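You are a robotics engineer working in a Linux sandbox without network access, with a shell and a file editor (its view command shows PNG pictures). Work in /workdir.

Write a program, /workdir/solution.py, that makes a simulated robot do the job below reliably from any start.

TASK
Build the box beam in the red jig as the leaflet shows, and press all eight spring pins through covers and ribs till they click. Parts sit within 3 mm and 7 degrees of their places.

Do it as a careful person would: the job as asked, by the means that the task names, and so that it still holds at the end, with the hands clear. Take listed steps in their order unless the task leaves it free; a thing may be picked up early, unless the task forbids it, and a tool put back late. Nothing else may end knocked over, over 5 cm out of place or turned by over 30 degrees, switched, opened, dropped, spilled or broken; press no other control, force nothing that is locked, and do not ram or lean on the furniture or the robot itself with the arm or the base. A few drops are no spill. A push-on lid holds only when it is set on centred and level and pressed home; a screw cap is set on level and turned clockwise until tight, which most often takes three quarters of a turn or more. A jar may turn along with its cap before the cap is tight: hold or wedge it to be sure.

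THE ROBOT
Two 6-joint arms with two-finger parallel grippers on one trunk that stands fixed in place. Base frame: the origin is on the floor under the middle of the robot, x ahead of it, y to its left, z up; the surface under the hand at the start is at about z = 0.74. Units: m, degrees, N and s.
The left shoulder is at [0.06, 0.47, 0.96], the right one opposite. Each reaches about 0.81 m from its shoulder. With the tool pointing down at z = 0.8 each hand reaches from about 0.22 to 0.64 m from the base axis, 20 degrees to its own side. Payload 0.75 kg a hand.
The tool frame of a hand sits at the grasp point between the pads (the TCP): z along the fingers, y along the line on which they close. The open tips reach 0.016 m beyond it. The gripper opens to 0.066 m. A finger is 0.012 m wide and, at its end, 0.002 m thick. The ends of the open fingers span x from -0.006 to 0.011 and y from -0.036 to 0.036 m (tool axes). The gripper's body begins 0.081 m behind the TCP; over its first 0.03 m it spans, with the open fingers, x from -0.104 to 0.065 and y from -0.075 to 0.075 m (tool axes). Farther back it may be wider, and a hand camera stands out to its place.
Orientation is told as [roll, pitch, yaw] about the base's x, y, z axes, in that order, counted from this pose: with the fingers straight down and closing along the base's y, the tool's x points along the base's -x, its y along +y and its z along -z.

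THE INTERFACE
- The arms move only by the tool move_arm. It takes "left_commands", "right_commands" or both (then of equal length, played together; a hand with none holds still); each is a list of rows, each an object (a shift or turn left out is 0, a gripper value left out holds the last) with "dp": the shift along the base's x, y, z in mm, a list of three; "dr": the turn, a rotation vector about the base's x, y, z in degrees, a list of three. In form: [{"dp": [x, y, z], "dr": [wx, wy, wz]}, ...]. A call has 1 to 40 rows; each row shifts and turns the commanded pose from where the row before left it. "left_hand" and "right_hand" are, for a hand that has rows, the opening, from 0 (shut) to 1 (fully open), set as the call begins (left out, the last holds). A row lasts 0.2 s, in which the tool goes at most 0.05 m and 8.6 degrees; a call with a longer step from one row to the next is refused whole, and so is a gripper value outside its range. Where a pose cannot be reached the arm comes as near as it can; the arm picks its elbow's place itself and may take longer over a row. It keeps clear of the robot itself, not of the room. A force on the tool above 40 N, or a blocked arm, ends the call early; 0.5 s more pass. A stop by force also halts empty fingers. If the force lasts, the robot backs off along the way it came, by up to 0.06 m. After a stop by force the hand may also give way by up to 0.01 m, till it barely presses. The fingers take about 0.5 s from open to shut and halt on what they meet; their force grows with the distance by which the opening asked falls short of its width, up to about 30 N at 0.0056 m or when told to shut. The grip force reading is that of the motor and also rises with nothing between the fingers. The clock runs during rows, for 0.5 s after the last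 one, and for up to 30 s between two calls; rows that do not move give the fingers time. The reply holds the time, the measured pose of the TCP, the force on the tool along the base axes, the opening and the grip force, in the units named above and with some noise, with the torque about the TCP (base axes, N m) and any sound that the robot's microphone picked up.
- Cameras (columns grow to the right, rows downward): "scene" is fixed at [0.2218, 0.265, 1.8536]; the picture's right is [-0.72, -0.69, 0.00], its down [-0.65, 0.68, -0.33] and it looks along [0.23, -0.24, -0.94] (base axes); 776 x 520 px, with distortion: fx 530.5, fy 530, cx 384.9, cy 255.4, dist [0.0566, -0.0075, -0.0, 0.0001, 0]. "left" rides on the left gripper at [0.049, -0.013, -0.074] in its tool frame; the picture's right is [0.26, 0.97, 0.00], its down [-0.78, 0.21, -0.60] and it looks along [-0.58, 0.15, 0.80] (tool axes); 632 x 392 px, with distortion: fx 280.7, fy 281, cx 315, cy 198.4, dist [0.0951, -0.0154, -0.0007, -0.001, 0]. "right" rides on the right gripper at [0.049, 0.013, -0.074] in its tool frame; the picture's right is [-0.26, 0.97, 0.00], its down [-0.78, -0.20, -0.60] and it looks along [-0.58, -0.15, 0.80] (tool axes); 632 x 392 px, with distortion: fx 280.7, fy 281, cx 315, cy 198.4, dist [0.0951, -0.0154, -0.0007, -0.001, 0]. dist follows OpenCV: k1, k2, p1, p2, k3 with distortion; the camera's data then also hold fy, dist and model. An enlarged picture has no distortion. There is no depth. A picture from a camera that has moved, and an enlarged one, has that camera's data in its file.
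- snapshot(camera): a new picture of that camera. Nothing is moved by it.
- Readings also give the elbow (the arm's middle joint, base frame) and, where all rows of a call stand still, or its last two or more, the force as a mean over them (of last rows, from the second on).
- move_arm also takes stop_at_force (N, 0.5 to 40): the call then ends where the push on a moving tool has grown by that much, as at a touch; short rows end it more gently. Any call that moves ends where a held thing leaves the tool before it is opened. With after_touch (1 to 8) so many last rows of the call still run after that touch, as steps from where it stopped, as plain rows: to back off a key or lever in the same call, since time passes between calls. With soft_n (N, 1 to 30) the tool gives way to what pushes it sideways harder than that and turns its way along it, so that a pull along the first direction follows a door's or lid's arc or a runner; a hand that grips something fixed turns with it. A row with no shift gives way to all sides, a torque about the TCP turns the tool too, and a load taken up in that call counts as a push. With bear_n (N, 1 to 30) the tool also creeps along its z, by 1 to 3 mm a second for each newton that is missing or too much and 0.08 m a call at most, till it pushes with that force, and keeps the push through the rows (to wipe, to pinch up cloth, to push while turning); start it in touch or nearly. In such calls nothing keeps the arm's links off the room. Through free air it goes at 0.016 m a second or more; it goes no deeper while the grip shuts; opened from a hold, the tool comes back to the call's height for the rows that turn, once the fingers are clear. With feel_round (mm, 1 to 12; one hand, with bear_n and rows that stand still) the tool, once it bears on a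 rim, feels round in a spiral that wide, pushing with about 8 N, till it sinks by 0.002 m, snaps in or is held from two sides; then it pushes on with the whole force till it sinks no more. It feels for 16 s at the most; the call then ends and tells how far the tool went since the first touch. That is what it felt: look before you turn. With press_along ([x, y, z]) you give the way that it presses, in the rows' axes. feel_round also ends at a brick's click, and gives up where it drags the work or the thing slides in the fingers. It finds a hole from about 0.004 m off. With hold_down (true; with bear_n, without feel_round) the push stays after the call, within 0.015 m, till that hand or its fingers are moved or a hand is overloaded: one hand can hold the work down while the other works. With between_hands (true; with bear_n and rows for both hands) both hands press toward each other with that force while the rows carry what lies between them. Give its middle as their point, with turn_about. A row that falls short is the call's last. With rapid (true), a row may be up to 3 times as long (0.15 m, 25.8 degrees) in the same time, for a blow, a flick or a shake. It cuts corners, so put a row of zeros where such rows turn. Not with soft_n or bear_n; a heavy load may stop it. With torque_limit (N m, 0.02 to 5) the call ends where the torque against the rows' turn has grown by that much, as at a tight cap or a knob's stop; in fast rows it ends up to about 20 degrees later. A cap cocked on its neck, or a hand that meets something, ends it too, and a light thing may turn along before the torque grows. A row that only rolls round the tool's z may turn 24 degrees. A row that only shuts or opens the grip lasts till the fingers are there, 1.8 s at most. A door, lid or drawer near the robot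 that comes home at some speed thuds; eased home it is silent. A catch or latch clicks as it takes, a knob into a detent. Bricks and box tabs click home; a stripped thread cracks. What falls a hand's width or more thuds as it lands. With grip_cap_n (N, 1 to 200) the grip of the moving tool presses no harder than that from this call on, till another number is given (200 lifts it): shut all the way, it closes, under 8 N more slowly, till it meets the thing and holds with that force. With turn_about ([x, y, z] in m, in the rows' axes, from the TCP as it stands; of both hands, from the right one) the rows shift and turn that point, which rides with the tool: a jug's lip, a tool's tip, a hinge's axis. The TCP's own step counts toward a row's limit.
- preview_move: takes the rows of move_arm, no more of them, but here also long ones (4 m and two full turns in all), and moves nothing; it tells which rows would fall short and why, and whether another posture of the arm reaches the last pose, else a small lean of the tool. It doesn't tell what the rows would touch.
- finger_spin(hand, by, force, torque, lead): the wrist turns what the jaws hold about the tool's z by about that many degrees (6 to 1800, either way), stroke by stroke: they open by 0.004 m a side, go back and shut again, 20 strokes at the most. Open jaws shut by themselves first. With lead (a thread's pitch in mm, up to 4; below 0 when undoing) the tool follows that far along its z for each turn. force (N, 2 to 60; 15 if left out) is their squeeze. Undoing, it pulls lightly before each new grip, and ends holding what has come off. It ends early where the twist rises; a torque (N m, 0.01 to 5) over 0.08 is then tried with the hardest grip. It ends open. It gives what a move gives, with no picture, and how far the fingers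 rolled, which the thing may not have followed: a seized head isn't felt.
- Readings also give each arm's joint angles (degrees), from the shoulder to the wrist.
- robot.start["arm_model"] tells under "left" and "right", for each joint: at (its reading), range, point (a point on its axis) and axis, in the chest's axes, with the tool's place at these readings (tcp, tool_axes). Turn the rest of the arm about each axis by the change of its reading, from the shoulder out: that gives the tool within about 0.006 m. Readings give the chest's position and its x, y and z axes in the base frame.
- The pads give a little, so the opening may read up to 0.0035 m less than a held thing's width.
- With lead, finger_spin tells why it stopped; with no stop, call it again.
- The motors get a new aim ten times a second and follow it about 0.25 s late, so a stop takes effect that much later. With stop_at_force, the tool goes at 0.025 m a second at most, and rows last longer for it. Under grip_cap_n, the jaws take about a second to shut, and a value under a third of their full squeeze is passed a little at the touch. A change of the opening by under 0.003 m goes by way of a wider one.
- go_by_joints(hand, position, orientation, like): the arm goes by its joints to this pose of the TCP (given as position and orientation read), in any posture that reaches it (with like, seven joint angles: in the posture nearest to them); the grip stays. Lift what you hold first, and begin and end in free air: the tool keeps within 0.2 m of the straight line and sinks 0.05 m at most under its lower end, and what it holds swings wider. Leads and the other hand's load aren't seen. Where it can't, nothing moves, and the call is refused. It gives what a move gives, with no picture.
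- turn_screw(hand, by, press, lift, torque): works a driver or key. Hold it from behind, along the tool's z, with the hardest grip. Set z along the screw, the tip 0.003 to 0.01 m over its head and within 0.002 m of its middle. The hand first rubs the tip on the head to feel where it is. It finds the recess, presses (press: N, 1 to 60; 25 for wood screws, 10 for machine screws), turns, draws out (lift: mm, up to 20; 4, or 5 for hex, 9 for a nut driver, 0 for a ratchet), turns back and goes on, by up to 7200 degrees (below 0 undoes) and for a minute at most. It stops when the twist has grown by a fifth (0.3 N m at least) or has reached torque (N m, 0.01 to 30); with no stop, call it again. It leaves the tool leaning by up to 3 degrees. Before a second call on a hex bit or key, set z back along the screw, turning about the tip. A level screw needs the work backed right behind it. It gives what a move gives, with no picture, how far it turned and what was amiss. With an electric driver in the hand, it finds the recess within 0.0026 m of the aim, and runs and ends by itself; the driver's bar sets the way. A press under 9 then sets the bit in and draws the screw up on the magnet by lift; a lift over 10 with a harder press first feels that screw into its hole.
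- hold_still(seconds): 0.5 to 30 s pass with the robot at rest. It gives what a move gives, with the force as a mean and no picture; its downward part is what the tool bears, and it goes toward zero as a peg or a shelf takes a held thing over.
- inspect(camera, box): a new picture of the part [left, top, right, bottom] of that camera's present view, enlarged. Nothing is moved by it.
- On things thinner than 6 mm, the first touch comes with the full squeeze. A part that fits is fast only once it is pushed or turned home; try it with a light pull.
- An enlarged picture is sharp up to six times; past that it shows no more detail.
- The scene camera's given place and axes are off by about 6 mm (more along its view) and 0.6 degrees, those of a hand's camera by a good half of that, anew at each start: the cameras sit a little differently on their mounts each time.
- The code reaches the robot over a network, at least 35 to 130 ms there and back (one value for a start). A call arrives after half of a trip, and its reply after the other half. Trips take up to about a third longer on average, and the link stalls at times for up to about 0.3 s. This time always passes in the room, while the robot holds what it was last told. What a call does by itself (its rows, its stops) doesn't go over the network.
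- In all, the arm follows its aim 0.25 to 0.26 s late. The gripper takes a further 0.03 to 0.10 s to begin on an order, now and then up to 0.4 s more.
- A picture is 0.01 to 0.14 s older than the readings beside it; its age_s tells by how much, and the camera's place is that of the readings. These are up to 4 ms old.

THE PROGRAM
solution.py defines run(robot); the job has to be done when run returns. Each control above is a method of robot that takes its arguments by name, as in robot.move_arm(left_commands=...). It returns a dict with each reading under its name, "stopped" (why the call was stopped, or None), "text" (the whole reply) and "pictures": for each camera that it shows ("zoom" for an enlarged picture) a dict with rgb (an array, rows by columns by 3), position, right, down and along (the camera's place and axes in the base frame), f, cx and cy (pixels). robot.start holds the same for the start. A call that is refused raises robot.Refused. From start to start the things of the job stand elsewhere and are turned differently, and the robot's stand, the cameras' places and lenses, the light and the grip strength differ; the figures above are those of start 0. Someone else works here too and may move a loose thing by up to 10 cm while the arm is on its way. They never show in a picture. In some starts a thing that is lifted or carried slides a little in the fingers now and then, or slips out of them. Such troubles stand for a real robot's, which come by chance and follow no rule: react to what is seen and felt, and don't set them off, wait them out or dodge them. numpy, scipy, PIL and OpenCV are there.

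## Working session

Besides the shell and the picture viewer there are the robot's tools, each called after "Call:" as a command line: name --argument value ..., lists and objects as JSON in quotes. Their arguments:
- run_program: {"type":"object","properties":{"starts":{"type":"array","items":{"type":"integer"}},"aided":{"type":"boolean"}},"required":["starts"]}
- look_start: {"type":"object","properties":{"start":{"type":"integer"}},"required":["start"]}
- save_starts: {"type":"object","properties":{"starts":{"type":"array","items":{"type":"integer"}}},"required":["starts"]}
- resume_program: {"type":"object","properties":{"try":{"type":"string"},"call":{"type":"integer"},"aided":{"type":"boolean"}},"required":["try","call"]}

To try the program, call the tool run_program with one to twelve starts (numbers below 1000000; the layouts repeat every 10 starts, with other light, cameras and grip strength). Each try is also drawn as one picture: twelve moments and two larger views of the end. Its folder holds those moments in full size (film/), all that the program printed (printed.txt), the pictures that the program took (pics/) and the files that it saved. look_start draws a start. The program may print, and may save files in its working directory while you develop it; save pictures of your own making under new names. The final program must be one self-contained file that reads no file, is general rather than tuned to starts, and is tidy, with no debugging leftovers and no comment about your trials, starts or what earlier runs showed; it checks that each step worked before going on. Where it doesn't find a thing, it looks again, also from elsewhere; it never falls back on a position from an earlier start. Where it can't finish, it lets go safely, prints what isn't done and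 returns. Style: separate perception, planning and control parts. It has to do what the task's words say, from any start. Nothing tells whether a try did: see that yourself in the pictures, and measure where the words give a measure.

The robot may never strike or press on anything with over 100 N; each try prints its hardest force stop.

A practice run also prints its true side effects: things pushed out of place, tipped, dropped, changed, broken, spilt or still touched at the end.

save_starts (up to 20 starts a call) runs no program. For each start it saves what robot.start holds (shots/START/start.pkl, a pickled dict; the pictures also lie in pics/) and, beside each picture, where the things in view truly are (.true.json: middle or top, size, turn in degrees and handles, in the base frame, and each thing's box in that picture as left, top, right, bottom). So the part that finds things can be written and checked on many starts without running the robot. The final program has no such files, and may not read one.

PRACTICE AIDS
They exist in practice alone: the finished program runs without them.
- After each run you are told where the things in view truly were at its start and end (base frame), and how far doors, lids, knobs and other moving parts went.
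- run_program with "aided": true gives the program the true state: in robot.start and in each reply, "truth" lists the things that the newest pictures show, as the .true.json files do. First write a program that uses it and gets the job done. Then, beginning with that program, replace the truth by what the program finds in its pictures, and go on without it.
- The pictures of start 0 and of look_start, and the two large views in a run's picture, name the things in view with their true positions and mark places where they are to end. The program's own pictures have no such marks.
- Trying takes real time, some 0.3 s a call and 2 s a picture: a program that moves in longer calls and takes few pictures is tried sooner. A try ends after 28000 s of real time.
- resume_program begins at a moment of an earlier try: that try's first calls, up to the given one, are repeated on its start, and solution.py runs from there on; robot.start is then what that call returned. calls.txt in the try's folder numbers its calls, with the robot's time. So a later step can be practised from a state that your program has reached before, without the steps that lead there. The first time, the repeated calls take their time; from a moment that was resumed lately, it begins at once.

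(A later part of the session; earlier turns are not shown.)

```bash
cd /workdir; cat src/f_arm.py src/g_cell.py
```

```text
# ======================================================================================
# CONTROL: the arms
# ======================================================================================


class Slack:
    """How far each joint trails its aim: a sag by gravity, and a play by friction. Learnt on the way."""

    def __init__(self):
        sag_per_load = [0, -0.217, -0.25, -0.4, -0.45, 0]
        play = [0.16, 0.35, 0.25, 0.12, 0.22, 0.12]
        play_per_load = [0, 0.095, 0.06, 0, 0, 0]
        self.terms = np.column_stack([sag_per_load, play, play_per_load, np.zeros(6), np.zeros(6)])
        self.doubts = np.array([np.diag([b, 0.15, d, 0.2, 0.05]) ** 2
                                for b, d in zip([0, .04, .08, .3, .3, 0], [0, .03, .05, .1, .1, 0])])

    @staticmethod
    def _features(load, sense):
        return np.column_stack([load, sense, sense * np.abs(load), np.ones(6), sense])

    def lag(self, load, sense):
        return (self.terms * self._features(load, sense)).sum(1)

    def forget(self, distance):
        """Far from where they were learnt, the local terms count for less."""
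        self.doubts[:, 3, 3] += min(distance / 200, 1) * 0.15 ** 2 + 0.01 ** 2
        self.doubts[:, 4, 4] += min(distance / 200, 1) * 0.05 ** 2 + 0.01 ** 2

    def learn(self, load, sense, lag, slid, noise):
        """A joint that slid shows its lag; one that stuck shows only that the lag is no smaller."""
        features = self._features(load, sense)
        surprise = lag - self.lag(load, sense)
        for joint in np.flatnonzero(slid | (surprise * sense > 0)):
            lever = self.doubts[joint] @ features[joint]
            gain = lever / (lever @ features[joint] + noise ** 2)
            self.terms[joint] += gain * surprise[joint]
            self.doubts[joint] -= np.outer(gain, lever)


class Setback(Exception):
    """A step did not work out; the message says what was seen or felt."""


class Arm:
    """Moves one arm to true poses, making up for its errors, its sag and its play."""

    def __init__(self, robot, side):
        self.robot, self.side = robot, side
        self.model, self.slack = ArmModel(robot.start, side), Slack()
        self.linkage = self.model.linkage
        self.take(robot.start)
        self.command, self.aim, self.astray = self.read, self.q, True
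        self.opening, self.load, self.parked, self.sounds = FULL_OPENING, None, False, []

    @property
    def tool(self):
        return self.model.tool(self.q)

    @property
    def width(self):
        return 1000 * float(self.reading("grip_width"))

    def holds_something(self):
        return self.width > EMPTY_WIDTH

    def reading(self, name):
        return np.array(self.reply[f"{self.side}_{name}"], float)

    @property
    def payload(self):
        return self.load.kind.weight if self.load else 0.0

    def loads(self, q):
        return self.linkage.loads(q, self.payload)

    def call(self, control, **arguments):
        """Calls one of the robot's controls, and notes what was heard."""
        try:
            reply = getattr(self.robot, control)(**arguments)
        except self.robot.Refused as refusal:
            self.command, self.aim, self.astray = self.read, self.q, True
            raise Setback(f"{control} was refused: {refusal}") from refusal
        self.sounds += re.findall(r"\w+", " ".join(re.findall(r"heard:(.*)", reply["text"])))
        return reply

    def take(self, reply):
        self.reply, self.read = reply, read_pose(reply, self.side)
        self.q = self.linkage.blend(self.reading("joint angles")[USED_JOINTS], self.read)

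    def look(self, box=None):
        """A picture of the hand's camera, placed by the arm's model, in which the fingers count as a screen."""
        reply = self.call("snapshot", camera=self.side) if box is None else self.call("inspect", camera=self.side, box=box)
        picture = reply["pictures"][self.side if box is None else "zoom"]
        self.read = told_camera(picture) @ self.model.told_fingers
        self.q = self.linkage.blend(self.q, self.read)
        view = View(picture, self.model.camera(self.q))
        view.screens = [(fingers_shape(self.width), self.tool)]
        return view

    def anchor(self):
        """Gives the robot an absolute command near the present pose, so that the commanded pose is known."""
        wanted = self.linkage.tool(self.q + self.slack.lag(self.loads(self.q), np.zeros(6)))
        place = wanted[:3, 3].round()
        angles = Rotation.from_matrix(wanted[:3, :3] @ POINTING_DOWN).as_euler("xyz", degrees=True).round()
        self.take(self.call("go_by_joints", hand=self.side, position=(place / 1000).tolist(), orientation=angles.tolist(),
                            like=np.insert(self.q, 2, 0).round(1).tolist()))
        self.command = pose(place, Rotation.from_euler("xyz", angles, degrees=True).as_matrix() @ POINTING_DOWN)
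        self.aim, self.astray = self.linkage.solve(self.command), False

    def send(self, commands, opening=None, **options):
        """Sends the commanded pose through these poses. The robot rounds each row's shift to tenths."""
        rows = []
        for command in commands:
            whole = gap(self.command, command)
            parts = int(max(np.linalg.norm(whole[:3]) / 48, np.linalg.norm(whole[3:]) / 8.3)) + 1
            for _ in range(parts):
                rows.append(np.r_[(whole[:3] / parts).round(1), (whole[3:] / parts).round(2)])
                self.command = nudged(self.command, rows[-1])
        if opening is not None and opening != self.opening:
            self.opening, options[f"{self.side}_hand"] = opening, min(opening / FULL_OPENING, 1.0)
        self.aim, self.parked, before = self.linkage.solve(self.command), False, self.read
        for first in range(0, len(rows), 40):
            listed = [{"dp": row[:3].tolist(), "dr": row[3:].tolist()} for row in rows[first:first + 40]]
            self.take(self.call("move_arm", **{f"{self.side}_commands": listed}, **options))
            trouble = self.reply["stopped"] or ("out of reach" if "out of reach" in self.reply["text"] else None)
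            if trouble:
                self.command, self.aim, self.astray = self.read, self.q, True
                raise Setback(f"the {self.side} arm's move ended early: {trouble}")
        self.slack.forget(np.linalg.norm(gap(before, self.read) * [1, 1, 1, 3, 3, 3]))

    def grip(self, opening, **options):
        self.send([self.command], opening, **options)

    def carried(self, opening=None):
        """The hand and its load, each a (shape, pose in the tool's frame)."""
        hand = [(hand_shape(max(self.width, opening or 0) // 4 * 4 + 4, self.side), np.eye(4))]
        return hand + [(self.load.kind.shape, self.load.in_hand)] if self.load else hand

    def travel(self, goal, room, opening=None):
        """Goes over the things to a tool pose."""
        if self.astray:
            self.anchor()
        self.sweep(plan_path(self.model, self.q, goal, self.carried(opening), room), opening=opening)

    def glide(self, *tools, **options):
        """Goes through tool poses along straight lines."""
        if np.linalg.norm(gap(tools[-1], self.model.tool(self.model.joints(tools[-1])))) > 3:
            raise Setback(f"the {self.side} arm doesn't reach there")
        legs = zip((self.tool,) + tools, tools)
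        self.sweep([q for start, end in legs for q in straight(self.model, start, end, self.q)], **options)

    def miss(self, goal, point):
        """The way from a point of the tool to where it would be in the goal pose."""
        return carry(goal, point) - carry(self.tool, point)

    def height(self, goal, point):
        return -self.miss(goal, point)[2]

    def step_to(self, goal, point, height, free=True):
        """A fine step down, which takes a point of the tool to a height over its place in the goal pose."""
        shift = self.miss(goal, point) + height * Z
        shift[:2] *= 0.8 * (np.linalg.norm(shift[:2]) > 0.3)
        self.nudge(shift, free)

    def lower(self, goal, point, heights, leeway, complaint):
        """Goes down by way of some heights over the goal pose, and complains if the tool stays behind."""
        for height in heights:
            self.step_to(goal, point, height, free=False)
            if self.height(goal, point) > height + leeway:
                raise Setback(f"{complaint}, {self.height(goal, point):.0f} mm short")

    def line_up(self, goal, point, height, within):
        """Comes down till a point of the tool is at a height over its place in the goal pose, and in line with it."""
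        for _ in range(4):
            self.glide(shifted(goal, (height + 18) * Z), shifted(goal, (height + 9) * Z))
            self.step_to(goal, point, height + 4)
            self.step_to(goal, point, height)
            if np.linalg.norm(self.miss(goal, point)[:2]) < within:
                break

    def press(self, force):
        """Pushes down with about this force (N), by aims that give each joint its share of it."""
        sinking = np.linalg.solve(self.linkage.jacobian(self.q), np.r_[-Z, 0, 0, 0])
        sense = np.clip(sinking / 0.04, -1, 1) * (force > 0)
        aim = self.q + self.slack.lag(self.linkage.loads(self.q, self.payload - force), sense)
        self.send([self.linkage.tool(step) for step in np.linspace(self.aim, aim, 4)[1:]])

    def park(self, room):
        """Swings the arm out to its side, clear of the work and of the scene camera's view."""
        if not self.parked:
            outward = 1 if self.side == "left" else -1
            self.travel(pose(self.linkage.shoulder + (70, 250 * outward, 60), about_z(75 * outward) @ POINTING_DOWN), room)
            self.parked = True

    def sweep(self, path, free=True, **options):
        """Takes the joints through the path's angles, to within a millimetre or two at the tool."""
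        begin = passed = self.q
        aims, sense = [self.aim], np.zeros(6)
        for q in self.model.spare_shoulder(self.q, path, self.payload):
            moving = np.abs(q - passed) > 0.03
            turned = moving & (np.sign(q - passed) != sense)
            sense, begin = np.where(turned, np.sign(q - passed), sense), np.where(turned, passed, begin)
            if turned.any():
                aims.append(np.where(moving, passed + self.slack.lag(self.loads(passed), sense), aims[-1]))
            aims.append(np.where(moving, q + self.slack.lag(self.loads(q), sense), aims[-1]))
            passed = np.where(moving, q, passed)
        self.send([self.linkage.tool(aim) for aim in paced(np.clip(aims, *self.linkage.limits.T))], **options)
        if free:
            self.slack.learn(self.loads(self.q), sense, self.aim - self.q, (self.q - begin) * sense > 0.2, 0.2)

    def nudge(self, shift, free=True, **options):
        """Shifts the tool finely. The command isn't turned, since small turns make the wrist jitter."""
        shift = self.linkage.tool(self.model.joints(shifted(self.tool, shift)))[:3, 3] - self.linkage.tool(self.q)[:3, 3]
        length = np.linalg.norm(shift)
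        parts = [1 - rest / length for rest in (22, 12, 6, 2.2) if rest < length - 1.5] + [1]
        q, aim, command, commands, sense = self.q, self.aim, self.command, [], np.zeros(6)
        begin, start = self.q, self.linkage.tool(self.q)[:3, 3]
        for part in parts:
            load = self.loads(q)
            upper = np.maximum(self.slack.lag(load, np.ones(6)), aim - q)
            lower = np.minimum(self.slack.lag(load, -np.ones(6)), aim - q)
            moves, steers = self.linkage.jacobian(q)[:3], np.linalg.inv(self.linkage.jacobian(aim))[:, :3]
            wanted = start + part * shift - self.linkage.tool(q)[:3, 3]
            step = wanted.copy()
            for _ in range(40):
                lag = aim + steers @ step - q
                step += 0.6 * (wanted - moves @ (lag - np.clip(lag, lower, upper)))
                step = wanted + np.clip(step - wanted, [-5, -5, -22], [5, 5, 22])
            if part == 1 and np.linalg.norm(step) < 2:
                commands.append(shifted(command, step + 2.2 * Z))
            command = shifted(command, step)
            commands.append(command)
            aim = self.linkage.solve(command)
            slid = aim - q - np.clip(aim - q, lower, upper)
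            turned = (np.abs(slid) > 0.01) & (np.sign(slid) != sense)
            sense, begin = np.where(turned, np.sign(slid), sense), np.where(turned, q, begin)
            q = q + slid
        self.send(commands, **options)
        if free:
            sense = np.where(np.abs(self.q - begin) > 0.1, np.sign(self.q - begin), sense)
            self.slack.learn(self.loads(self.q), sense, self.aim - self.q, (self.q - begin) * sense > 0.1, 0.06)


# ======================================================================================
# CONTROL: what is known of the table, and how the robot looks for it
# ======================================================================================

SURVEYED = np.array([200, -680]), np.array([900, 680])
SEARCHED = [np.array([x, side * y, TABLE]) for side in (-1, 1) for x, y in ((400, 110), (650, 110), (720, 350), (560, 520), (400, 350))]


class Thing:
    """A thing on the bench. It is loose on the table, held, set in the beam, perched on the beam, fixed, or lost."""

    def __init__(self, kind, at, state="loose"):
        self.kind, self.at, self.state = kind, at, state
        self.in_hand, self.grasp, self.failures, self.sighted = None, None, 0, False

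    def lies(self):
        return self.state not in ("held", "lost")

    def held_grasp(self):
        return Grasp(inverse(self.in_hand), self.grasp.point, self.grasp.width, 0, self.grasp.fine)

    def slip_doubt(self, tool, slide, swing, side):
        """Doubt about a held part, which may slide and swing between the pads, but only a little across them."""
        lever = -(tool @ self.in_hand)[:3, :3] @ self.grasp.point
        return doubt((slide, side / 3 + 0.1, slide), (side, swing, side), tool, lever)


class Bench:
    """The two arms, the cameras, and the things that they have found."""

    def __init__(self, robot):
        self.robot = robot
        self.arms = [Arm(robot, "left"), Arm(robot, "right")]
        self.things, self.table_edge, self.refuted = [], 290.0, []
        self.scene = View(robot.start["pictures"]["scene"])

    def of(self, kind, *states):
        """The things of a kind, or of any if it is None, that are in one of the states, or in any if none is named."""
        return [thing for thing in self.things if kind in (None, thing.kind) and thing.state in (states or (thing.state,))]

    def shapes(self, *left_out):
        return [(thing.kind.shape, thing.at) for thing in self.things if thing not in left_out and thing.lies()]

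    def obstacles(self, *left_out):
        return self.shapes(*left_out) + [(PLATFORM, np.eye(4))]

    def room(self, *left_out):
        return Room(self.obstacles(*left_out))

    def other(self, arm):
        return self.arms[arm is self.arms[0]]

    def room_for(self, arm):
        other = self.other(arm)
        return Room(self.obstacles() + [(shape, other.tool @ at) for shape, at in other.carried()])

    def park(self, *arms):
        for arm in arms:
            arm.park(self.room_for(arm))

    def summon(self, side):
        """The arm of that side, once the other is out of its way."""
        arm = self.arms[side == "right"]
        self.park(self.other(arm))
        return arm

    def look_at(self, target, slope, earlier_views=()):
        """A hand's picture of a place from about that many degrees above the table, and from a new side if it can be."""
        sights = [unit(target - view.camera[:3, 3]) for view in earlier_views]

        def dislike(sight):
            return ((90 - angle_between(sight, -Z) - slope) / 20) ** 2 + sum(max(4 - angle_between(sight, s) / 10, 0) for s in sights)

        for arm in sorted(self.arms, key=lambda arm: np.linalg.norm(target - arm.linkage.shoulder) + 250 * arm.parked):
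            tool = best_view(arm.model, target, (170, 230, 310), self.room(), dislike)
            if tool is not None:
                self.summon(arm.side).travel(tool, self.room(), FULL_OPENING)
                return arm.look()
        return None

    def recognise(self, view, thing):
        """Takes the pose of a thing that lies about from a hand's picture; tells whether it was there."""
        kind, screens = thing.kind, self.shapes(thing)
        guesses = [thing.at]
        if thing.state == "perched":
            fit = likeliest_fit([view], kind, thing.at, [doubt(1, 1.5), doubt(3, 6)], screens)
        else:
            if kind is PIN:
                guesses.append(lay_pin(view.camera[:3, 3], thing.at @ pose((0, 0, 51), turn(180 * X)), screens))
            elif kind is RIB:
                guesses.append(nudged(thing.at, np.r_[0, 0, 0, 180 * Z]))
            fit = max((fit_shape([view], kind.shape, guess, resting_doubt(kind, guess, 4, 7), screens) for guess in guesses),
                      key=lambda fit: fit.merit)
        if fit.shows(kind):
            thing.at = kind.tidy(fit.at)
        return fit.shows(kind)

    def seen_place(self, view, place):
        """Where a pose in the beam lies for this picture's arm, going by the jig and by what is built."""
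        marks = [thing for thing in self.of(JIG) + self.of(None, "set") if thing.kind is not PIN]
        screens = [(thing.kind.shape, thing.at) for thing in self.of(None, "held", "loose", "perched") + self.of(PIN, "set")]
        beam = joined([(thing.kind.shape, inverse(place) @ thing.at) for thing in marks])
        fit = fit_shape([view], beam, place, doubt(1.5, 0.3), screens)
        return fit.at if fit.shows(JIG) else place

    def true_up(self, view, place):
        """The view, with its camera moved so that the beam round that place is seen where it is."""
        view.camera = place @ inverse(self.seen_place(view, place)) @ view.camera
        return view

    def scene_views(self, low, high):
        """Enlarged pictures of the scene camera that cover a patch of the table."""
        grid = np.stack(np.meshgrid(*(np.arange(a, b, 20.0) for a, b in zip(low, high)), [TABLE]), -1).reshape(-1, 3)
        pixels = self.scene.project(grid)
        pixels = pixels[self.scene.shows(pixels)]
        distance = np.linalg.norm(np.median(grid, axis=0) - self.scene.camera[:3, 3])
        size = self.scene.size * min(0.8 * self.scene.f / distance, 1.0)
        views = []
        while len(pixels):
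            corner = np.clip(pixels[pixels[:, 0].argmin()] - 20, 0, None)
            corner[1] = pixels[pixels[:, 0] < corner[0] + size[0] - 20, 1].min() - 20
            corner = np.clip(corner, 0, self.scene.size - size)
            box = np.r_[corner, corner + size].astype(int).tolist()
            views.append(View(self.robot.inspect(camera="scene", box=box)["pictures"]["zoom"], self.scene.camera))
            inner = np.where(corner > 0, corner + 8, -1), np.where(corner + size < self.scene.size - 1, corner + size - 8, 1e4)
            pixels = pixels[~((pixels > inner[0]) & (pixels < inner[1])).all(1)]
        return views

    def calibrate(self, jig):
        """Each hand looks at the jig and at its own fingers from several sides. Gives the jig's true pose."""
        calibration = Calibration([arm.model for arm in self.arms], jig)
        for arm in self.arms:
            outward = 1 if arm.side == "left" else -1
            for tilt, swing, roll, opening in ((5, 0, 0, 66), (25, -40, -60, 50), (35, 0, -140, 66),
                                               (45, 25, 120, 36), (20, 45, 70, 66), (30, -35, 160, 50)):
                target = calibration.jig()[:3, 3] + 50 * outward * Y
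                tool = viewpoint(arm.model, target, 230, tilt, outward * swing, outward * roll)
                arm.travel(tool, self.room(), opening)
                view = arm.look()
                camera, view.camera, view.screens = view.camera, np.eye(4), []
                fit = fit_shape([view], fingers_shape(arm.width), arm.model.told_fingers, doubt(4.5, 0.35))
                if fit.support > 0.5:
                    calibration.see_fingers(arm.model, fit)
                view.camera, view.screens = arm.model.camera(arm.q), [(fingers_shape(arm.width), arm.tool)]
                fit = fit_shape([view], JIG.shape, calibration.jig(), calibration.expected_doubt(arm.model, arm.q), tries=10)
                if fit.support > 0.5:
                    calibration.see_jig(arm.model, arm.q, inverse(view.camera) @ fit.at, fit.spread)
            self.park(arm)
        return calibration.jig()

    def take_stock(self):
        """Finds the jig, calibrates arms and scene camera on it, and finds everything else."""
        self.park(*self.arms)
        views = self.scene_views(*SURVEYED)
        top = top_view(views, *SURVEYED, 0.8)
        masks = colour_masks(top)
        self.add_leaflet(top, masks)
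        fits = find_resting(top, masks["red"] & ~self.covered(top), JIG)
        if not fits:
            raise Setback("the jig is not to be seen")
        seen = fit_shape([top], JIG.shape, fits[0].at, doubt((8, 8, 12), (0.1, 0.1, 1))).at
        jig = self.calibrate(fits[0].at)
        self.scene.camera = shifted(self.scene.camera, (TABLE - seen[2, 3]) * Z)
        self.scene.camera = jig @ inverse(level_pose((*seen[:2, 3], TABLE), yaw_of(seen))) @ self.scene.camera
        for view in views:
            view.camera = self.scene.camera
        self.things = []
        self.first_survey(top_view(views, *SURVEYED, 0.8), jig)
        self.search()

    def add_leaflet(self, top, masks):
        leaflet = find_leaflet(top, masks)
        if leaflet is not None:
            self.things.append(Thing(LEAFLET, leaflet, "fixed"))

    def covered(self, view, *kinds):
        """The pixels that known things of these kinds take up; with none named, all but the jig, which others may lie on."""
        taken = np.zeros(view.seen.shape, bool)
        for thing in self.things:
            if (thing.kind in kinds if kinds else thing.kind is not JIG) and thing.lies():
                rim = 1 if thing.state == "loose" else 7
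                taken |= cv2.dilate(silhouette(view, thing.kind.shape, thing.at), np.ones((rim, rim))) > 0
        return taken

    def first_survey(self, top, jig):
        masks = colour_masks(top)
        self.table_edge = find_table_edge(top)
        self.add_leaflet(top, masks)
        self.things.append(Thing(JIG, jig, "fixed"))
        for fit in find_resting(top, masks["white"] & ~self.covered(top), PIN_STAND)[:1]:
            self.things.append(Thing(PIN_STAND, fit.at, "fixed"))
        for fit in find_resting(top, masks["plain"] & ~self.covered(top), FULL_RACK)[:1]:
            self.things += [Thing(RACK, fit.at, "fixed")] + [Thing(BAFFLE, fit.at @ slot) for slot in RACK_SLOTS]
        for kind in (CHANNEL, RIB, BAFFLE, COVER, PIN):
            self.things += [Thing(kind, np.eye(4), "lost") for _ in range(kind.count - len(self.of(kind)))]
        self.find_lost(top, masks)

    def find_lost(self, view, masks, refuted=()):
        """Gives the lost things the places at which the picture shows things of their kind, but for refuted ones."""
        for kind in (CHANNEL, RIB, BAFFLE, COVER, PIN):
            for rests in (kind.rests[:1], kind.rests[1:]):
                if not (rests and self.of(kind, "lost")):
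                    continue
                mask = masks[kind.colour] & ~(self.covered(view, LEAFLET, PIN) if kind is PIN else self.covered(view))
                for fit in find_resting(view, mask, kind, rests, self.shapes()):
                    lost = self.of(kind, "lost")
                    taken = [at for other, at in refuted if other is kind] + [thing.at for thing in self.of(kind) if thing.lies()]
                    if lost and fit.merit > (0.38 if kind is PIN else 0.52) and not any(kind.overlap(fit.at, at) for at in taken):
                        thing = min(lost, key=lambda thing: np.linalg.norm(kind.middle(thing.at) - kind.middle(fit.at)))
                        thing.at, thing.state, thing.sighted = kind.tidy(fit.at), "loose", False

    def survey(self):
        """Finds the loose things anew, but for the baffles, which stand nearly edge-on to the scene camera."""
        self.park(*self.arms)
        top = top_view(self.scene_views(*SURVEYED), *SURVEYED, 0.8)
        for thing in self.of(None, "loose"):
            if thing.kind is not BAFFLE:
                thing.state = "lost"
        self.find_lost(top, colour_masks(top), self.refuted)
        self.search()

    def search(self):
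        """Looks for the lost things with the hands' cameras: where they were last seen, then all over the table."""
        traces = [thing.kind.middle(thing.at) for thing in self.of(None, "lost") if thing.at[2, 3] > TABLE - 10]
        for place in traces + SEARCHED:
            if not self.of(None, "lost"):
                return
            view = self.look_at(np.r_[place[:2], TABLE], 70)
            if view is None:
                continue
            for thing in self.of(BAFFLE, "lost"):
                if thing.at[2, 3] < TABLE + 10 and self.recognise(view, thing):
                    thing.state = "loose"
            top = top_view([view], place[:2] - 200, place[:2] + 200, 0.8)
            top.screens = view.screens
            top.seen &= cv2.dilate(silhouette(top, *view.screens[0]), np.ones((15, 15))) == 0
            self.find_lost(top, colour_masks(top))
```

```bash
cd /workdir; cat src/c2_survey.py; cat dev/t2.py dev/tail.py dev/t3.py
```

```text
def top_view(views, low, high, grain):
    """Pictures from one viewpoint, joined into one that looks straight down on a patch of the table."""
    eye = views[0].camera[:3, 3]
    size = np.ceil((np.asarray(high) - low) / grain).astype(int)
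    picture = {"f": (eye[2] - TABLE) / grain, "cx": (eye[0] - low[0]) / grain, "cy": (high[1] - eye[1]) / grain,
               "rgb": np.zeros((size[1], size[0], 3), np.uint8)}
    top = View(picture, pose(eye, np.diag([1.0, -1.0, -1.0])))
    top.seen = np.zeros(size[::-1], bool)
    for view in views:
        warp = view.lens() @ view.camera[:3, :3].T @ top.camera[:3, :3] @ np.linalg.inv(top.lens())
        inside = np.pad(np.ones(view.size[::-1] - 6, np.uint8), 3)
        part, inside = (cv2.warpPerspective(image, warp, size, flags=way | cv2.WARP_INVERSE_MAP)
                        for image, way in ((view.rgb, cv2.INTER_CUBIC), (inside, cv2.INTER_NEAREST)))
        top.rgb[inside > 0] = part[inside > 0]
        top.seen |= inside > 0
    return top


def colour_masks(view):
    """Where the picture has each of the things' colours, once the table's colour is taken as grey."""
    rgb = cv2.GaussianBlur(view.rgb, (0, 0), 1.0).astype(np.float32)
    samples = rgb[::8, ::8][view.seen[::8, ::8]]
    dull = samples[(np.ptp(samples, axis=1) < 0.3 * samples.max(1)) & (samples.max(1) > 60)]
    table = np.median(dull if len(dull) > 50 else samples, axis=0)
    balanced = rgb * np.sqrt(table.mean() / table).astype(np.float32)
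    hue, saturation, value = cv2.split(cv2.cvtColor(balanced, cv2.COLOR_RGB2HSV))
    value /= table.mean()
    masks = {
        "red": ((hue < 12) | (hue > 345)) & (saturation > 0.45) & (value > 0.5),
        "orange": (hue > 13) & (hue < 36) & (saturation > 0.5) & (value > 0.3),
        "gold": (hue > 38) & (hue < 70) & (saturation > np.where(value > 1.4, 0.08, 0.22)) & (value > 0.3),
        "blue": (hue > 200) & (hue < 235) & (saturation > 0.33) & (value > 0.4),
        "white": (saturation < 0.2) & (value > 1.3),
        "black": (saturation < 0.4) & (value < 0.6),
    }
    ground = cv2.resize(cv2.medianBlur(cv2.resize((value * 80).clip(0, 255).astype(np.uint8), None, fx=0.06, fy=0.06), 21),
                        view.size) / np.float32(80)
    marked = (np.abs(value - ground) > 0.2) & (saturation < 0.3)
    masks["plain"] = cv2.morphologyEx(marked.astype(np.uint8), cv2.MORPH_CLOSE, np.ones((9, 9))) > 0
    masks["table"] = (np.abs(value - ground) < 0.2) & (np.abs(value - 1) < 0.4) & (saturation < 0.25)
    return {name: mask & view.seen for name, mask in masks.items()}


def silhouette(view, shape, at, size=None, origin=0, shrink=1):
    image = np.zeros(view.size[::-1] if size is None else size[::-1], np.uint8)
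    for solid in shape.solids:
        corners = (view.project(carry(at, solid)) - origin) / shrink
        cv2.fillConvexPoly(image, cv2.convexHull(np.rint(8 * corners).clip(-1e6, 1e6).astype(np.int32)), 1, shift=3)
    return image


def outline_matches(view, mask, kind, pixel, reach, rests):
    """Resting poses near a pixel whose silhouettes cover the mask best, as (overlap, pose), the best first."""
    place = view.on_level(pixel, TABLE + 8) - 8 * Z
    scale = view.f / np.linalg.norm(place - view.camera[:3, 3])
    radius = max(np.linalg.norm(carry(rest, kind.shape.corners()), axis=1).max() for rest in rests) * scale * 1.3
    shrink = max(1.0, radius / 50)
    half, spare = int(radius / shrink) + 4, int(reach * scale / shrink) + 1
    origin = view.project(place) - half * shrink
    warp = np.c_[shrink * np.eye(2), origin - spare * shrink]
    patch = cv2.warpAffine(mask.astype(np.uint8), warp, (2 * (half + spare),) * 2,
                           flags=cv2.INTER_NEAREST | cv2.WARP_INVERSE_MAP).astype(np.float32)
    matches = []
    for rest in rests:
        upright = len(kind.twins) > 1 and abs(rest[2, 2]) > 0.99
        for yaw in range(0, 180 if upright else 360, 6 if radius > 100 * scale else 12):
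            at = level_pose(place, yaw) @ rest
            inside = silhouette(view, kind.shape, at, (2 * half, 2 * half), origin, shrink).astype(np.float32)
            rim = cv2.dilate(inside, np.ones((7, 7))) - inside
            _, overlap, _, best = cv2.minMaxLoc(cv2.matchTemplate(patch, inside - 0.7 * rim, cv2.TM_CCORR))
            moved = view.on_level(view.project(place) + (np.array(best) - spare) * shrink, TABLE)
            matches.append((overlap / max(inside.sum(), 1), shifted(at, moved - place)))
    return sorted(matches, key=lambda match: -match[0])


def lay_pin(eye, at, things):
    """A pin seen in this pose from the eye, as it would lie on the table and on the jig or the beam under it."""
    along = np.array([0, 4, 9, PIN_SHOULDER, 18, 24, 30, 35.4, PIN_COLLAR, PIN_LENGTH]) - 25
    radii = np.array([0.7, 2.1, 2.1, 6, 6, 6, 6, 7, 7, 3.5])
    middle, heading, slopes = carry(at, 25 * Z), unit(at[:3, 2] * [1, 1, 0]), np.radians(np.arange(-30, 31, 1.5))[:, None]
    for _ in range(2):
        places = middle[:2] + along[:, None] * heading[:2]
        ground = np.max([np.full(len(along), TABLE)] + [shape.heights(there, places) for shape, there in things], axis=0)
        ground = np.where(ground > ground.min() + 13, ground.min(), ground)
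        heights = (ground + radii * np.cos(slopes) - along * np.sin(slopes)).max(1)
        middle = middle + (eye - middle) * (heights.min() - middle[2]) / (eye[2] - middle[2])
    axis = heading * np.cos(slopes[heights.argmin()]) + Z * np.sin(slopes[heights.argmin()])
    level = np.cross(Z, heading)
    return pose(middle - 25 * axis, np.c_[np.cross(level, axis), level, axis])


def resting_doubt(kind, at, shift, yaw):
    """Doubt about a thing on the table. A pin may lean on something, so its height and slope are less sure."""
    if kind is not PIN:
        return doubt((shift, shift, 1.0), (0.5, 0.5, yaw))
    leaning = abs(PIN.middle(at)[2] - TABLE - 6.3) > 1.2
    return doubt((shift, shift, 1 + 2 * leaning), (2 + 6 * leaning, 2 + 6 * leaning, yaw), lever=-22 * at[:3, 2])


def best_resting_fit(view, mask, kind, pixel, reach, rests, screens):
    """The best fit of a thing that rests near a pixel, trying the poses whose silhouettes match; None if none does."""
    guesses, fits = [], []
    for overlap, guess in outline_matches(view, mask, kind, pixel, reach, rests):
        if overlap < 0.2 or len(guesses) >= 2 + 2 * (len(rests) > 1):
            break
        if all(np.linalg.norm(gap(guess, other)[3:]) > 25 for _, other in guesses):
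            guesses.append((overlap, guess))
            if kind is PIN:
                guesses.append((overlap, guess @ pose((0, 0, 51), turn(180 * X))))
    for overlap, guess in guesses:
        guess = lay_pin(view.camera[:3, 3], guess, screens) if kind is PIN else guess
        part = view.round_about(kind.shape, guess, 25)
        fits.append(fit_shape([part], kind.shape, guess, resting_doubt(kind, guess, 4, 7), screens, 3))
        fits[-1].merit += 0.25 * overlap
    return max(fits, key=lambda fit: fit.merit, default=None)


def find_resting(view, mask, kind, rests=None, screens=()):
    """All things of a kind that rest on the table where the mask shows their colour, as fits, the best first."""
    rests, mask, fits = rests or kind.rests, mask.copy(), []
    middle = view.on_level(view.size / 2, TABLE)
    area = silhouette(view, kind.shape, pose(middle) @ rests[0]).sum()
    scale = view.f / np.linalg.norm(middle - view.camera[:3, 3])
    for _ in range(3 * kind.count + 8):
        _, labels, stats, centres = cv2.connectedComponentsWithStats(mask.astype(np.uint8))
        sizes = stats[1:, cv2.CC_STAT_AREA] / area
        if not (sizes > 0.15).any():
            break
        blob = 1 + np.argmin(np.where(sizes > 0.15, np.abs(np.log(sizes)), np.inf))
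        fit = best_resting_fit(view, mask, kind, centres[blob], min(stats[blob, 2:4].max() / scale / 2, 150), rests, screens)
        spent = labels == blob
        if fit and fit.support > 0.3:
            fits.append(fit)
            covered = cv2.dilate(silhouette(view, kind.shape, fit.at), np.ones((7, 7))) > 0
            spent = covered if (covered & spent).sum() > 0.05 * area else spent
        mask &= ~spent
    fits.sort(key=lambda fit: -fit.merit)
    return [fit for k, fit in enumerate(fits) if not any(kind.overlap(fit.at, other.at) for other in fits[:k])]


def find_leaflet(view, masks):
    _, labels, stats, _ = cv2.connectedComponentsWithStats(masks["white"].astype(np.uint8))
    for blob in 1 + np.argsort(-stats[1:, cv2.CC_STAT_AREA])[:3]:
        places = view.on_level(np.argwhere(labels == blob)[::5, ::-1], TABLE)
        foot = places[places[:, 0] < places[:, 0].min() + 70]
        if np.ptp(foot[:, 1]) > 300 and foot[:, 0].min() > 500:
            guess = pose((foot[:, 0].min() + 10, (foot[:, 1].min() + foot[:, 1].max()) / 2, TABLE))
            return fit_shape([view], LEAFLET.shape, guess, doubt((12, 15, 1), (0.5, 2, 5))).at
    return None


def find_table_edge(view):
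    """The x of the table's near edge in a top view: the farthest line that runs along most of the picture."""
    across = cv2.dilate(np.abs(view.slopes()[0]).max(2), np.ones((1, 13), np.uint8))
    rows = view.size[1]
    strength = np.percentile(across[rows // 5:-rows // 5], 30, axis=0)
    places = view.on_level(np.c_[np.arange(view.size[0]), np.full(view.size[0], rows / 2)], TABLE)[:, 0]
    return max(places[(strength > 0.9) & (places < 380)], default=290.0)
SETBACKS_PER_GOAL=7; KEEP[0]=True
def run(robot):
    SPY[0]=spy=Spy(robot); t0=time.time()
    try:
        job,k0=resumed(robot) or (None,0)
        if job is None:
            job=Job(spy); job.bench.take_stock(); print(' '.join('%s%s%s'%(t.kind.name[:3],t.kind.middle(t.at).round().astype(int),'LOST' if t.state=='lost' else '') for t in job.bench.things)); checkpoint(job,0)
        QUIET[0]=False
        for k in range(k0,18):
            if not job.fill(GOALS[k]): break
            checkpoint(job,k+1)
        job.leave()
        print('RESULT',18-len(job.open_goals()),'calls',spy.n,'real %.0f'%(time.time()-t0))
    except Exception: traceback.print_exc(file=sys.stdout)
    finally: print('\n'*3000)
# ---------------- development only ----------------
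import pickle,time,traceback,sys,os,io
np.set_printoptions(precision=2,suppress=True,linewidth=170)
class Spy:
    def __init__(s,robot,n=0): s._r=robot; s.n=n; s.start=robot.start; s.Refused=robot.Refused; s.last=robot.start; s.truth=None
    def __getattr__(s,name):
        f=getattr(s._r,name)
        def call(**k):
            r=f(**k); s.n+=1; s.last=r if 'time' in r else s.last
            if r.get('truth'): s.truth=r['truth']
            extra=[l for l in r['text'].splitlines() if 'stops so far' not in l and any(w in l.lower() for w in ('heard','sound','click','thud','stop','short','felt','sank'))]
            if extra: print('   [%d] %s: %s'%(s.n,name,' / '.join(extra)[:400]))
            return r
        return call
G=globals(); SPY=[None]; QUIET=[True]; KEEP=[False]; VIEWS=[]
NAMED={k:v for k,v in G.items() if isinstance(v,(Kind,type))}
NAMED.update({k+'.shape':v.shape for k,v in list(NAMED.items()) if isinstance(v,Kind)}); NAMED.update({'goal%d'%i:g for i,g in enumerate(GOALS)})
IDS={id(v):k for k,v in NAMED.items()}
class P(pickle.Pickler):
    def persistent_id(s,o): return 'robot' if o is SPY[0] else IDS.get(id(o))
class U(pickle.Unpickler):
    def persistent_load(s,k): return SPY[0] if k=='robot' else NAMED[k]
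def checkpoint(job,k):
    for a in job.bench.arms: a.reply={x:v for x,v in a.reply.items() if x!='pictures'}
    P(open('ck_%d.pkl'%SPY[0].n,'wb')).dump((job,k)); print('=== checkpoint call %d (goal %s) t=%.0f cpu=%.0f'%(SPY[0].n,k,SPY[0].last['time'],time.process_time()))
def overlay(view,items,scale=1,img=None):
    im=cv2.resize(view.rgb[:,:,::-1],None,fx=scale,fy=scale,interpolation=cv2.INTER_CUBIC).copy() if img is None else img
    for shape,at,*rest in items:
        t=Trace(view,shape,at,rest[0] if rest else (),count=2000)
        if not len(t.points): continue
        px,n,_=t.linearise(at); off,st=t.match(px,n,1.5)
        for p,o,s in zip(px,off,st):
            c=(0,255,0) if s>0.3 and abs(o)<1.3 else (0,0,255)
            q=((p+0.5)*scale-0.5).round().astype(int); im[q[1],q[0]]=c
            if scale>1: im[q[1]:q[1]+2,q[0]:q[0]+2]=c
    return im
_fit=fit_shape; _lik=likeliest_fit; IM={}; HOLD=[]
def f1(v): return '['+' '.join('%.1f'%x for x in v)+']'
def draw(view,shape,at,screens):
    n=SPY[0].n
    if view.size[0]<800:
        IM[n]=overlay(view,[(shape,at,screens)],2,IM.get(n)); cv2.imwrite('v%03d.jpg'%n,IM[n],[1,80])
        for m in [m for m in IM if m!=n]: del IM[m]
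def keep(who,name,views,shape,guess,spread,screens,at):
    if KEEP[0]: P(open('fits.pkl','ab')).dump((SPY[0].n,who,name,[(cv2.imencode('.jpg',v.rgb,[1,97])[1],v.f,v.middle,v.camera,v.screens) for v in views],shape,guess,spread,screens,at))
def true_off(kind,at):
    T=[1000*np.array(t['centre']) for t in (SPY[0].truth or []) if kind.name in t['name'] and 'centre' in t]
    if not T: return ''
    d=min((kind.middle(at)-t for t in T),key=np.linalg.norm)
    return ' TRUE'+f1(d) if np.linalg.norm(d)<40 else ''
def likeliest_fit(views,kind,guess,spreads,screens=()):
    HOLD.clear(); fit=_lik(views,kind,guess,spreads,screens); who=sys._getframe(1).f_code.co_name
    print('   [%d] %s #%d %s d %s%s'%(SPY[0].n,who.replace('check_',''),HOLD.index(fit),' '.join('%.2f/%.2f'%(f.support,f.firmness) for f in HOLD),f1(gap(guess,fit.at)),true_off(kind,fit.at)))
    draw(views[-1],kind.shape,fit.at,screens); keep(who,kind.name,views,kind.shape,guess,spreads,screens,fit.at)
    return fit
def fit_shape(views,shape,guess,spread,screens=(),tries=6):
    fit=_fit(views,shape,guess,spread,screens,tries); who=sys._getframe(1).f_code.co_name
    if who=='<genexpr>' or who=='<listcomp>': who=sys._getframe(2).f_code.co_name
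    if who=='likeliest_fit': HOLD.append(fit)
    elif not QUIET[0] and who!='best_resting_fit':
        name=IDS.get(id(shape),'beam').split('.')[0]
        print('   [%d] %s %.2f/%.2f n%d d %s%s'%(SPY[0].n,who,fit.support,fit.firmness,fit.points,f1(gap(guess,fit.at)),true_off(G[name],fit.at) if name in G else ''))
        draw(views[0],shape,fit.at,screens); keep(who,name,views,shape,guess,spread,screens,fit.at)
    return fit
def trace(cls,name,say):
    f=getattr(cls,name)
    def g(s,*a,**k):
        r=f(s,*a,**k)
        if not QUIET[0]: print(say(s,r,*a,**k))
        return r
    setattr(cls,name,g)
def before(cls,name,say):
    f=getattr(cls,name)
    def g(s,*a,**k):
        print(say(s,*a,**k)); return f(s,*a,**k)
    setattr(cls,name,g)
def tilt(t): return 't%.0f%s'%(angle_between(t[:3,2],-Z),'H' if t[2,0]>0 else 'L')
trace(Arm,'step_to',lambda s,r,goal,point,height,free=True,**k:'   [%d] step h%.0f %s rot %.1f'%(SPY[0].n,height,f1(-s.miss(goal,point)),np.linalg.norm(gap(goal,s.tool)[3:])))
trace(Arm,'glide',lambda s,r,*t,**k:'   [%d] glide %s'%(SPY[0].n,f1(gap(t[-1],s.tool))))
trace(Arm,'grip',lambda s,r,o,**k:'   [%d] grip %s -> %.1f force %.1f'%(SPY[0].n,o,s.width,s.reading('grasp_force')))
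before(Hands,'pick_up',lambda s,th,m:'PICK %s %s by %s %s o%s w%s sk%s cost %.1f final %s'%(th.kind.name,th.kind.middle(th.at).round(),m.side,tilt(th.at@m.approach),m.opening,m.grasp.width,m.twist,m.cost,m.final))
before(Hands,'set_down',lambda s,a,d:'SET DOWN %s %s'%(d[:3,3].round(),tilt(d@inverse(a.load.in_hand))))
before(Hands,'hand_over',lambda s,a,m:'HAND OVER %s %s %s'%(m.destination[:3,3].round(),tilt(m.destination@inverse(a.load.in_hand)),tilt(m.destination@m.taker.approach)))
before(Hands,'build_in',lambda s,a,g,d:'BUILD IN %s %s by %s %s bend %.0f'%(g.kind.name,g.in_channel[:3,3],a.side,tilt(d@inverse(a.load.in_hand)),a.model.joints(d@inverse(a.load.in_hand))[2]-a.linkage.crook))
_send=Arm.send
def send(s,commands,*a,**k):
    q0,aim0,c0=s.q.copy(),s.aim.copy(),s.command.copy()
    try: return _send(s,commands,*a,**k)
    finally:
        pickle.dump(dict(n=SPY[0].n,side=s.side,who=sys._getframe(1).f_code.co_name,q0=q0,aim0=aim0,c0=c0,commands=np.array(commands),c1=s.command,aim=s.aim,q=s.q,payload=s.payload,astray=s.astray,free=sys._getframe(1).f_locals.get('free',True),
                         F=s.reading('ft_force'),M=s.reading('moment'),terms=s.slack.terms.copy(),raw=s.reading('joint angles')),open('moves.pkl','ab')) if KEEP[0] else 0
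Arm.send=send
def resumed(robot):
    """resume_program: the checkpoint is named in /workdir/dev/resume.txt"""
    if robot.start['time']<1: return None
    path=open('/workdir/dev/resume.txt').read().strip(); SPY[0].n=int(path.split('_')[-1][:-4])
    return U(open(path,'rb')).load()
trace(Bench,'survey',lambda s,r:'SURVEY '+' '.join('%s%s%s'%(t.kind.name[:3],t.kind.middle(t.at).round().astype(int),'LOST' if t.state=='lost' else '') for t in s.things if t.state in('loose','lost')))
trace(Arm,'press',lambda s,r,f:'   [%d] press %d at %s F %s w %.1f'%(SPY[0].n,f,f1(s.tool[:3,3]),f1(s.reading('ft_force')),s.width))
before(Hands,'push',lambda s,th,p:'PUSH %s %s by %s %s way %s'%(th.kind.name,th.kind.middle(th.at).round(),p.side,tilt(th.at@p.approach),p.way.round()))
before(Hands,'discard',lambda s,a:'DISCARD %s'%a.load.kind.name)
before(Hands,'press_home',lambda s,th,d:'PRESS HOME %s'%f1(gap(d,th.at)))
trace(Bench,'look_at',lambda s,r,t,*a:'   [%d] look_at %s %s'%(SPY[0].n,t.round(),'none' if r is None else 'from %s'%(r.camera[:3,3]-t).round()))
_search=Bench.search
def search(s):
    if s.of(None,'lost'): print('SEARCH',[t.kind.name for t in s.of(None,'lost')])
    return _search(s)
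Bench.search=search
_setback=Setback.__init__
def sb(s,*a): print('!! [%d] %s'%(SPY[0].n,str(a[0])[:150])); _setback(s,*a)
Setback.__init__=sb
KEEP[0]=True
def attempt(job,f,*a):
    try: return f(*a)
    except Setback:
        try: job.recover()
        except Setback: pass
def settle(job,th,done,n=6):
    for _ in range(n):
        arm=next((a for a in job.bench.arms if a.load),None)
        if done(): return print('SETTLED',th.kind.name)
        if arm: attempt(job,job.deliver,arm)
        elif th.state=='lost': attempt(job,job.bench.survey)
        else: attempt(job,job.take,[th])
    print('UNSETTLED' if not done() else 'SETTLED',th.kind.name)
def drop(job,th,place,rot,h):
    b=job.bench
    best=min((Move(s.easiest()[1],s,s.easiest()[0],None) for s in takings(job.models,th.kind,th.at,b.room(th)) if np.isfinite(s.easiest()[1])),key=Move.rank)
    attempt(job,job.hands.pick_up,th,best)
    arm=next((a for a in b.arms if a.load),None)
    if not arm: return
    spots=dropping_tool(arm.model,COVER,b.room(),b.table_edge)
    tool=pose(np.r_[spots[:2,3]+[15,0],740+h],about_z(place)@POINTING_DOWN@turn(rot))
    arm.travel(tool,b.room()); arm.grip(50); th.at=arm.tool@th.in_hand; th.state='lost'; arm.load=None
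    print('DROPPED',th.kind.name,tool[:3,3]); attempt(job,b.survey); print('   now',th.state,th.at[2,:3])
def forced(job,th,twist):
    b=job.bench; best=None
    for m in job.models:
        s=Reach(m,PIN,GRASPS[PIN],[th.at],b.room(th),SPARES,twists=[(twist[0],twist[1]),(twist[0],-twist[1])]); i,c=s.easiest()
        if np.isfinite(c) and (best is None or c<best.cost): best=Move(c,s,i,None)
    if best is None: return print('no forced grasp')
    attempt(job,job.hands.pick_up,th,best)
    arm=next((a for a in b.arms if a.load),None)
    if arm: print('HELD',f1(gap(inverse(th.grasp.tool),th.in_hand))); settle(job,th,lambda:th.state=='loose',3)
def run(robot):
    SPY[0]=spy=Spy(robot); t0=time.time()
    try:
        job=Job(spy); b=job.bench; b.take_stock(); print(' '.join('%s%s%s'%(t.kind.name[:3],t.kind.middle(t.at).round().astype(int),'LOST' if t.state=='lost' else '') for t in b.things)); checkpoint(job,0)
        QUIET[0]=False; k=int(os.getcwd().split('start')[-1])%10
        easy=lambda th: th.state=='loose' and taking_cost(job.models,th.kind,th.at,b.room(th),3)<3
        pins=b.of(PIN,'loose'); good=[p for p in pins if easy(p)]
        for th in pins:
            if th not in good and taking_cost(job.models,th.kind,th.at,b.room(th),6)>6: print('### hard pin'); settle(job,th,lambda:easy(th))
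        for th,tw in zip(good,[(0,36),(12,26)]): print('### forced',tw); forced(job,th,tw)
        checkpoint(job,0)
        th=min(b.of(RIB,'loose'),key=lambda t:t.at[0,3]); print('### rib')
        drop(job,th,90*(k%4>1),[(45,0,0),(-45,0,0)][k//2%2],75); checkpoint(job,0); settle(job,th,lambda:th.state=='loose' and th.at[2,2]>0.99)
        th=b.of(BAFFLE,'loose')[0]; print('### baffle')
        drop(job,th,30*k,(15,0,0),100); checkpoint(job,0); settle(job,th,lambda:th.state=='held' and th.grasp.fine)
        print('RESULT calls',spy.n,'real %.0f'%(time.time()-t0))
    except Exception: traceback.print_exc(file=sys.stdout)
    finally: print('\n'*3000)
```

```bash
cd /workdir; cat src/b_shapes.py
```

```text
RIB_NOTCHES, BAFFLE_NOTCHES = (-103, -25, 25, 103), (-128, 0, 128)
COVER_HOLES = [(x, y) for x in (-30, 30) for y in (-16.5, 16.5)]
RACK_SLOTS = [pose((x, 0, 6)) for x in (-40, 0, 40)]
CHANNEL_PLAY = np.array([0.6, 0.6, 0, 0, 0, 0.25])
PIN_SHOULDER, PIN_COLLAR, PIN_LENGTH = 12.8, 38.5, 45.0


def channel_shape():
    shape, crest = Shape(), [(-135, 46)]
    for n in sorted(RIB_NOTCHES + BAFFLE_NOTCHES):
        crest += [(n - 3.4, 46), (n - 1.4, 43), (n - 1.4, 31), (n + 1.4, 31), (n + 1.4, 43), (n + 3.4, 46)]
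    crest += [(135, 46)]
    teeth = [(-135, 31), (-135, 43)] + crest + [(135, 43), (135, 31)]
    for side in (1, -1):
        for y, foot in ((27, 0), (25, 2)):
            shape.line(shape.lift([(-135, foot)] + crest + [(135, foot)], 1, side * y), True)
            shape.line([(side * 135, -y, foot), (side * 135, y, foot)])
        for x, z in crest:
            shape.line([(x, side * 27, z), (x, side * 25, z)])
        shape.solid(rectangle(-135, 135, 0, 31), 1, side * 27, side * 25)
        for first in range(0, len(teeth), 6):
            shape.solid(teeth[first:first + 6], 1, side * 27, side * 25)
    shape.solid(rectangle(-135, 135, -27, 27), 2, 0, 2)
    return shape


def web_shape(back, front, height):
    """The plate with two ears that ribs and baffles have in common."""
    shape, lower = Shape(), [(22.5, 0), (24.6, 2.6), (24.6, 29.5)]
    shape.prism(mirrored(lower + [(30, 29.5), (30, height)]), 0, back, front, convex=False)
    shape.solid(mirrored(lower), 0, back, front)
    shape.solid(rectangle(-30, 30, 29.5, height), 0, back, front)
    for x in (back, front):
        shape.ring((0, 18), 8.1, 0, x)
    return shape


def rib_shape():
    shape = web_shape(-9, -7, 38)
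    shape.prism(rectangle(-7, 9, -24.55, 24.55), 2, 36, 38)
    shape.prism(rectangle(-7, 9, -22.5, 22.5), 2, 0, 1.6)
    for y in (-16.5, 16.5):
        shape.ring((1, y), 2.6, 2, 38)
    return shape


def baffle_shape():
    shape = web_shape(-1, 1, 66)
    for x in (-1, 1):
        shape.ring((0, 57), 3.35, 0, x)
    return shape


def cover_shape():
    shape = Shape()
    shape.prism(mirrored([(5.5, 15), (5.5, 0), (24.5, 0), (24.5, 2), (7.5, 2), (7.5, 17)]), 0, -62.5, 62.5, convex=False)
    shape.solid(rectangle(-7.5, 7.5, 15, 17), 0, -62.5, 62.5)
    for side in (1, -1):
        shape.solid(rectangle(side * 5.5, side * 24.5, 0, 2), 0, -62.5, 62.5)
        shape.solid(rectangle(side * 5.5, side * 7.5, 0, 17), 0, -62.5, 62.5)
    for hole in COVER_HOLES:
        shape.ring(hole, 2.85, 2, 2)
    return shape


def pin_shape():
    return TurnedShape([(0, 0.7), (3.8, 2.1), (PIN_SHOULDER, 2.1), (PIN_SHOULDER, 6), (35.4, 6), (35.4, 7),
                        (PIN_COLLAR, 7), (PIN_COLLAR, 3.5), (PIN_LENGTH, 3.5)], rims=[0, 2, 3, 5, 6, 7, 8])


def jig_shape():
    shape = box_shape((-164.7, -54.75, 0.3), (164.7, 54.75, 9.1))
    shape.line(shape.lift(rectangle(-45.4, 45.4, 35.7, 50.2), 2, 10.1), True)
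    for end in (1, -1):
        shape.prism([(end * x, z) for x, z in ((135.6, 10), (149, 10), (149, 22.25), (138.45, 22.25), (135.6, 17.4))],
                    1, -26.95, 26.95)
        for side in (1, -1):
            shape.prism([(side * y, z) for y, z in ((27.55, 10), (43, 10), (43, 22.25), (30.4, 22.25), (27.55, 17.4))],
                        0, end * 105.1, end * 125)
            shape.ring((end * 155, side * 45), 3.5, 2, 10.2)
    return shape


def stand_shape(half_length, half_width, height, bolt, holes=()):
    """A plain block bolted to the table: the baffles' rack, or the pins' stand."""
    shape = box_shape((-half_length, -half_width, 0), (half_length, half_width, height))
    for signs in itertools.product((1, -1), repeat=2):
        shape.ring(np.multiply(signs, bolt), 3.4, 2, height + 0.5)
        for hole in holes:
            shape.ring(np.multiply(signs, hole), 2.6, 2, height)
    return shape


def fingers_shape(width):
    """The fingers as their own camera sees them, in the tool's frame."""
    shape, half = Shape(), width / 2 - 0.1
    for side in (1, -1):
        tip = np.array([(7.5, half, 16), (7.5, half + 1.5, 16), (-2.5, half + 1.5, 16), (-2.5, half, 16)]) * [1, side, 1]
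        root = np.array([(18, half + 3.7, -34), (18.5, half + 20.6, -34),
                         (-19, half + 20.6, -34), (-19, half + 4.5, -34)]) * [1, side, 1]
        shape.line(tip, True)
        for a, b in zip(tip, root):
            shape.line([a, a + 0.8 * (b - a)])
        shape.solids.append(np.vstack([tip, root]))
        shape.solids.append(np.vstack([root, [(x, side * (half + y), -64) for x in (-27, 27) for y in (5, 25)],
                                       [(27, side * (half + y), -45) for y in (5, 22)]]))
    return shape


def leaflet_shape():
    """The leaflet's stand, from the middle of its lower edge; it leans back along x."""
    shape = Shape()
    shape.line([(152, -211, 264), (0, -211, 0), (0, 211, 0), (152, 211, 264)])
    shape.solid([(0, 0), (152, 264), (190, 0)], 1, -211, 211)
    return shape


class Kind:
    """A sort of thing. Its rests are the ways it can lie on the table, its twins the turns that leave it alike.

    Its clarity is the least share of its edges that a picture of it shows.
    """

    def __init__(self, name, shape, colour, count=1, weight=0.0, rests=(np.eye(4),), two_fold=True):
        self.name, self.shape, self.colour, self.count, self.weight = name, shape, colour, count, weight
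        self.twins = [np.eye(4)] + [level_pose((0, 0, 0), 180)] * two_fold
        self.rests = []
        for rest in rests:
            corners = carry(rest, shape.corners())
            self.rests.append(shifted(rest, -np.r_[(corners.min(0) + corners.max(0))[:2] / 2, corners[:, 2].min()]))
        self.centre = (shape.corners().min(0) + shape.corners().max(0)) / 2
        self.clarity = 0.33 if isinstance(shape, TurnedShape) else 0.4

    def middle(self, at):
        return carry(at, self.centre)

    def tidy(self, at):
        """A pin looks alike however it is rolled; it is given the roll that keeps its y axis level."""
        if not isinstance(self.shape, TurnedShape) or abs(at[2, 2]) > 0.98:
            return at
        level = unit(np.cross(Z, at[:3, 2]))
        return pose(at[:3, 3], np.c_[np.cross(level, at[:3, 2]), level, at[:3, 2]])

    def agree(self, one, other):
        """Whether two poses are the same but for the play that a part has in its place."""
        corners = self.shape.corners() * ([0, 0, 1] if isinstance(self.shape, TurnedShape) else 1)
        return bool((np.abs(carry(one, corners) - carry(other, corners)) < [3.5, 3.5, 2.0]).all())

    def overlap(self, one, other):
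        """Whether two poses are too near each other to belong to two things."""
        return np.linalg.norm(self.middle(one) - self.middle(other)) < 0.8 * np.ptp(self.shape.corners(), axis=0).min() + 1


def tipped(axis, *angles):
    return [pose(rotation=turn(angle * axis)) for angle in angles]


JIG = Kind("jig", jig_shape(), "red", 1, two_fold=False)
LEAFLET = Kind("leaflet", leaflet_shape(), "white", 1, two_fold=False)
RACK = Kind("rack", stand_shape(65.2, 20.2, 21.3, (56, 12)), "plain", 1)
PIN_STAND = Kind("pin stand", stand_shape(78, 40.2, 16, (75, 37), [(18, 20), (54, 20)]), "white", 1)
CHANNEL = Kind("channel", channel_shape(), "plain", 1, 5.8)
RIB = Kind("rib", rib_shape(), "gold", 4, 0.5, tipped(Y, 0, -90, 90, 180), two_fold=False)
BAFFLE = Kind("baffle", baffle_shape(), "black", 3, 0.5, tipped(Y, 90))
FULL_RACK = Kind("full rack", joined([(RACK.shape, np.eye(4))] + [(BAFFLE.shape, slot) for slot in RACK_SLOTS]), "plain", 1)
COVER = Kind("cover", cover_shape(), "blue", 2, 1.5, tipped(X, 0, 180, 138.6))
PIN = Kind("pin", pin_shape(), "orange", 8, 0.2, tipped(Y, 87.5), two_fold=False)
```

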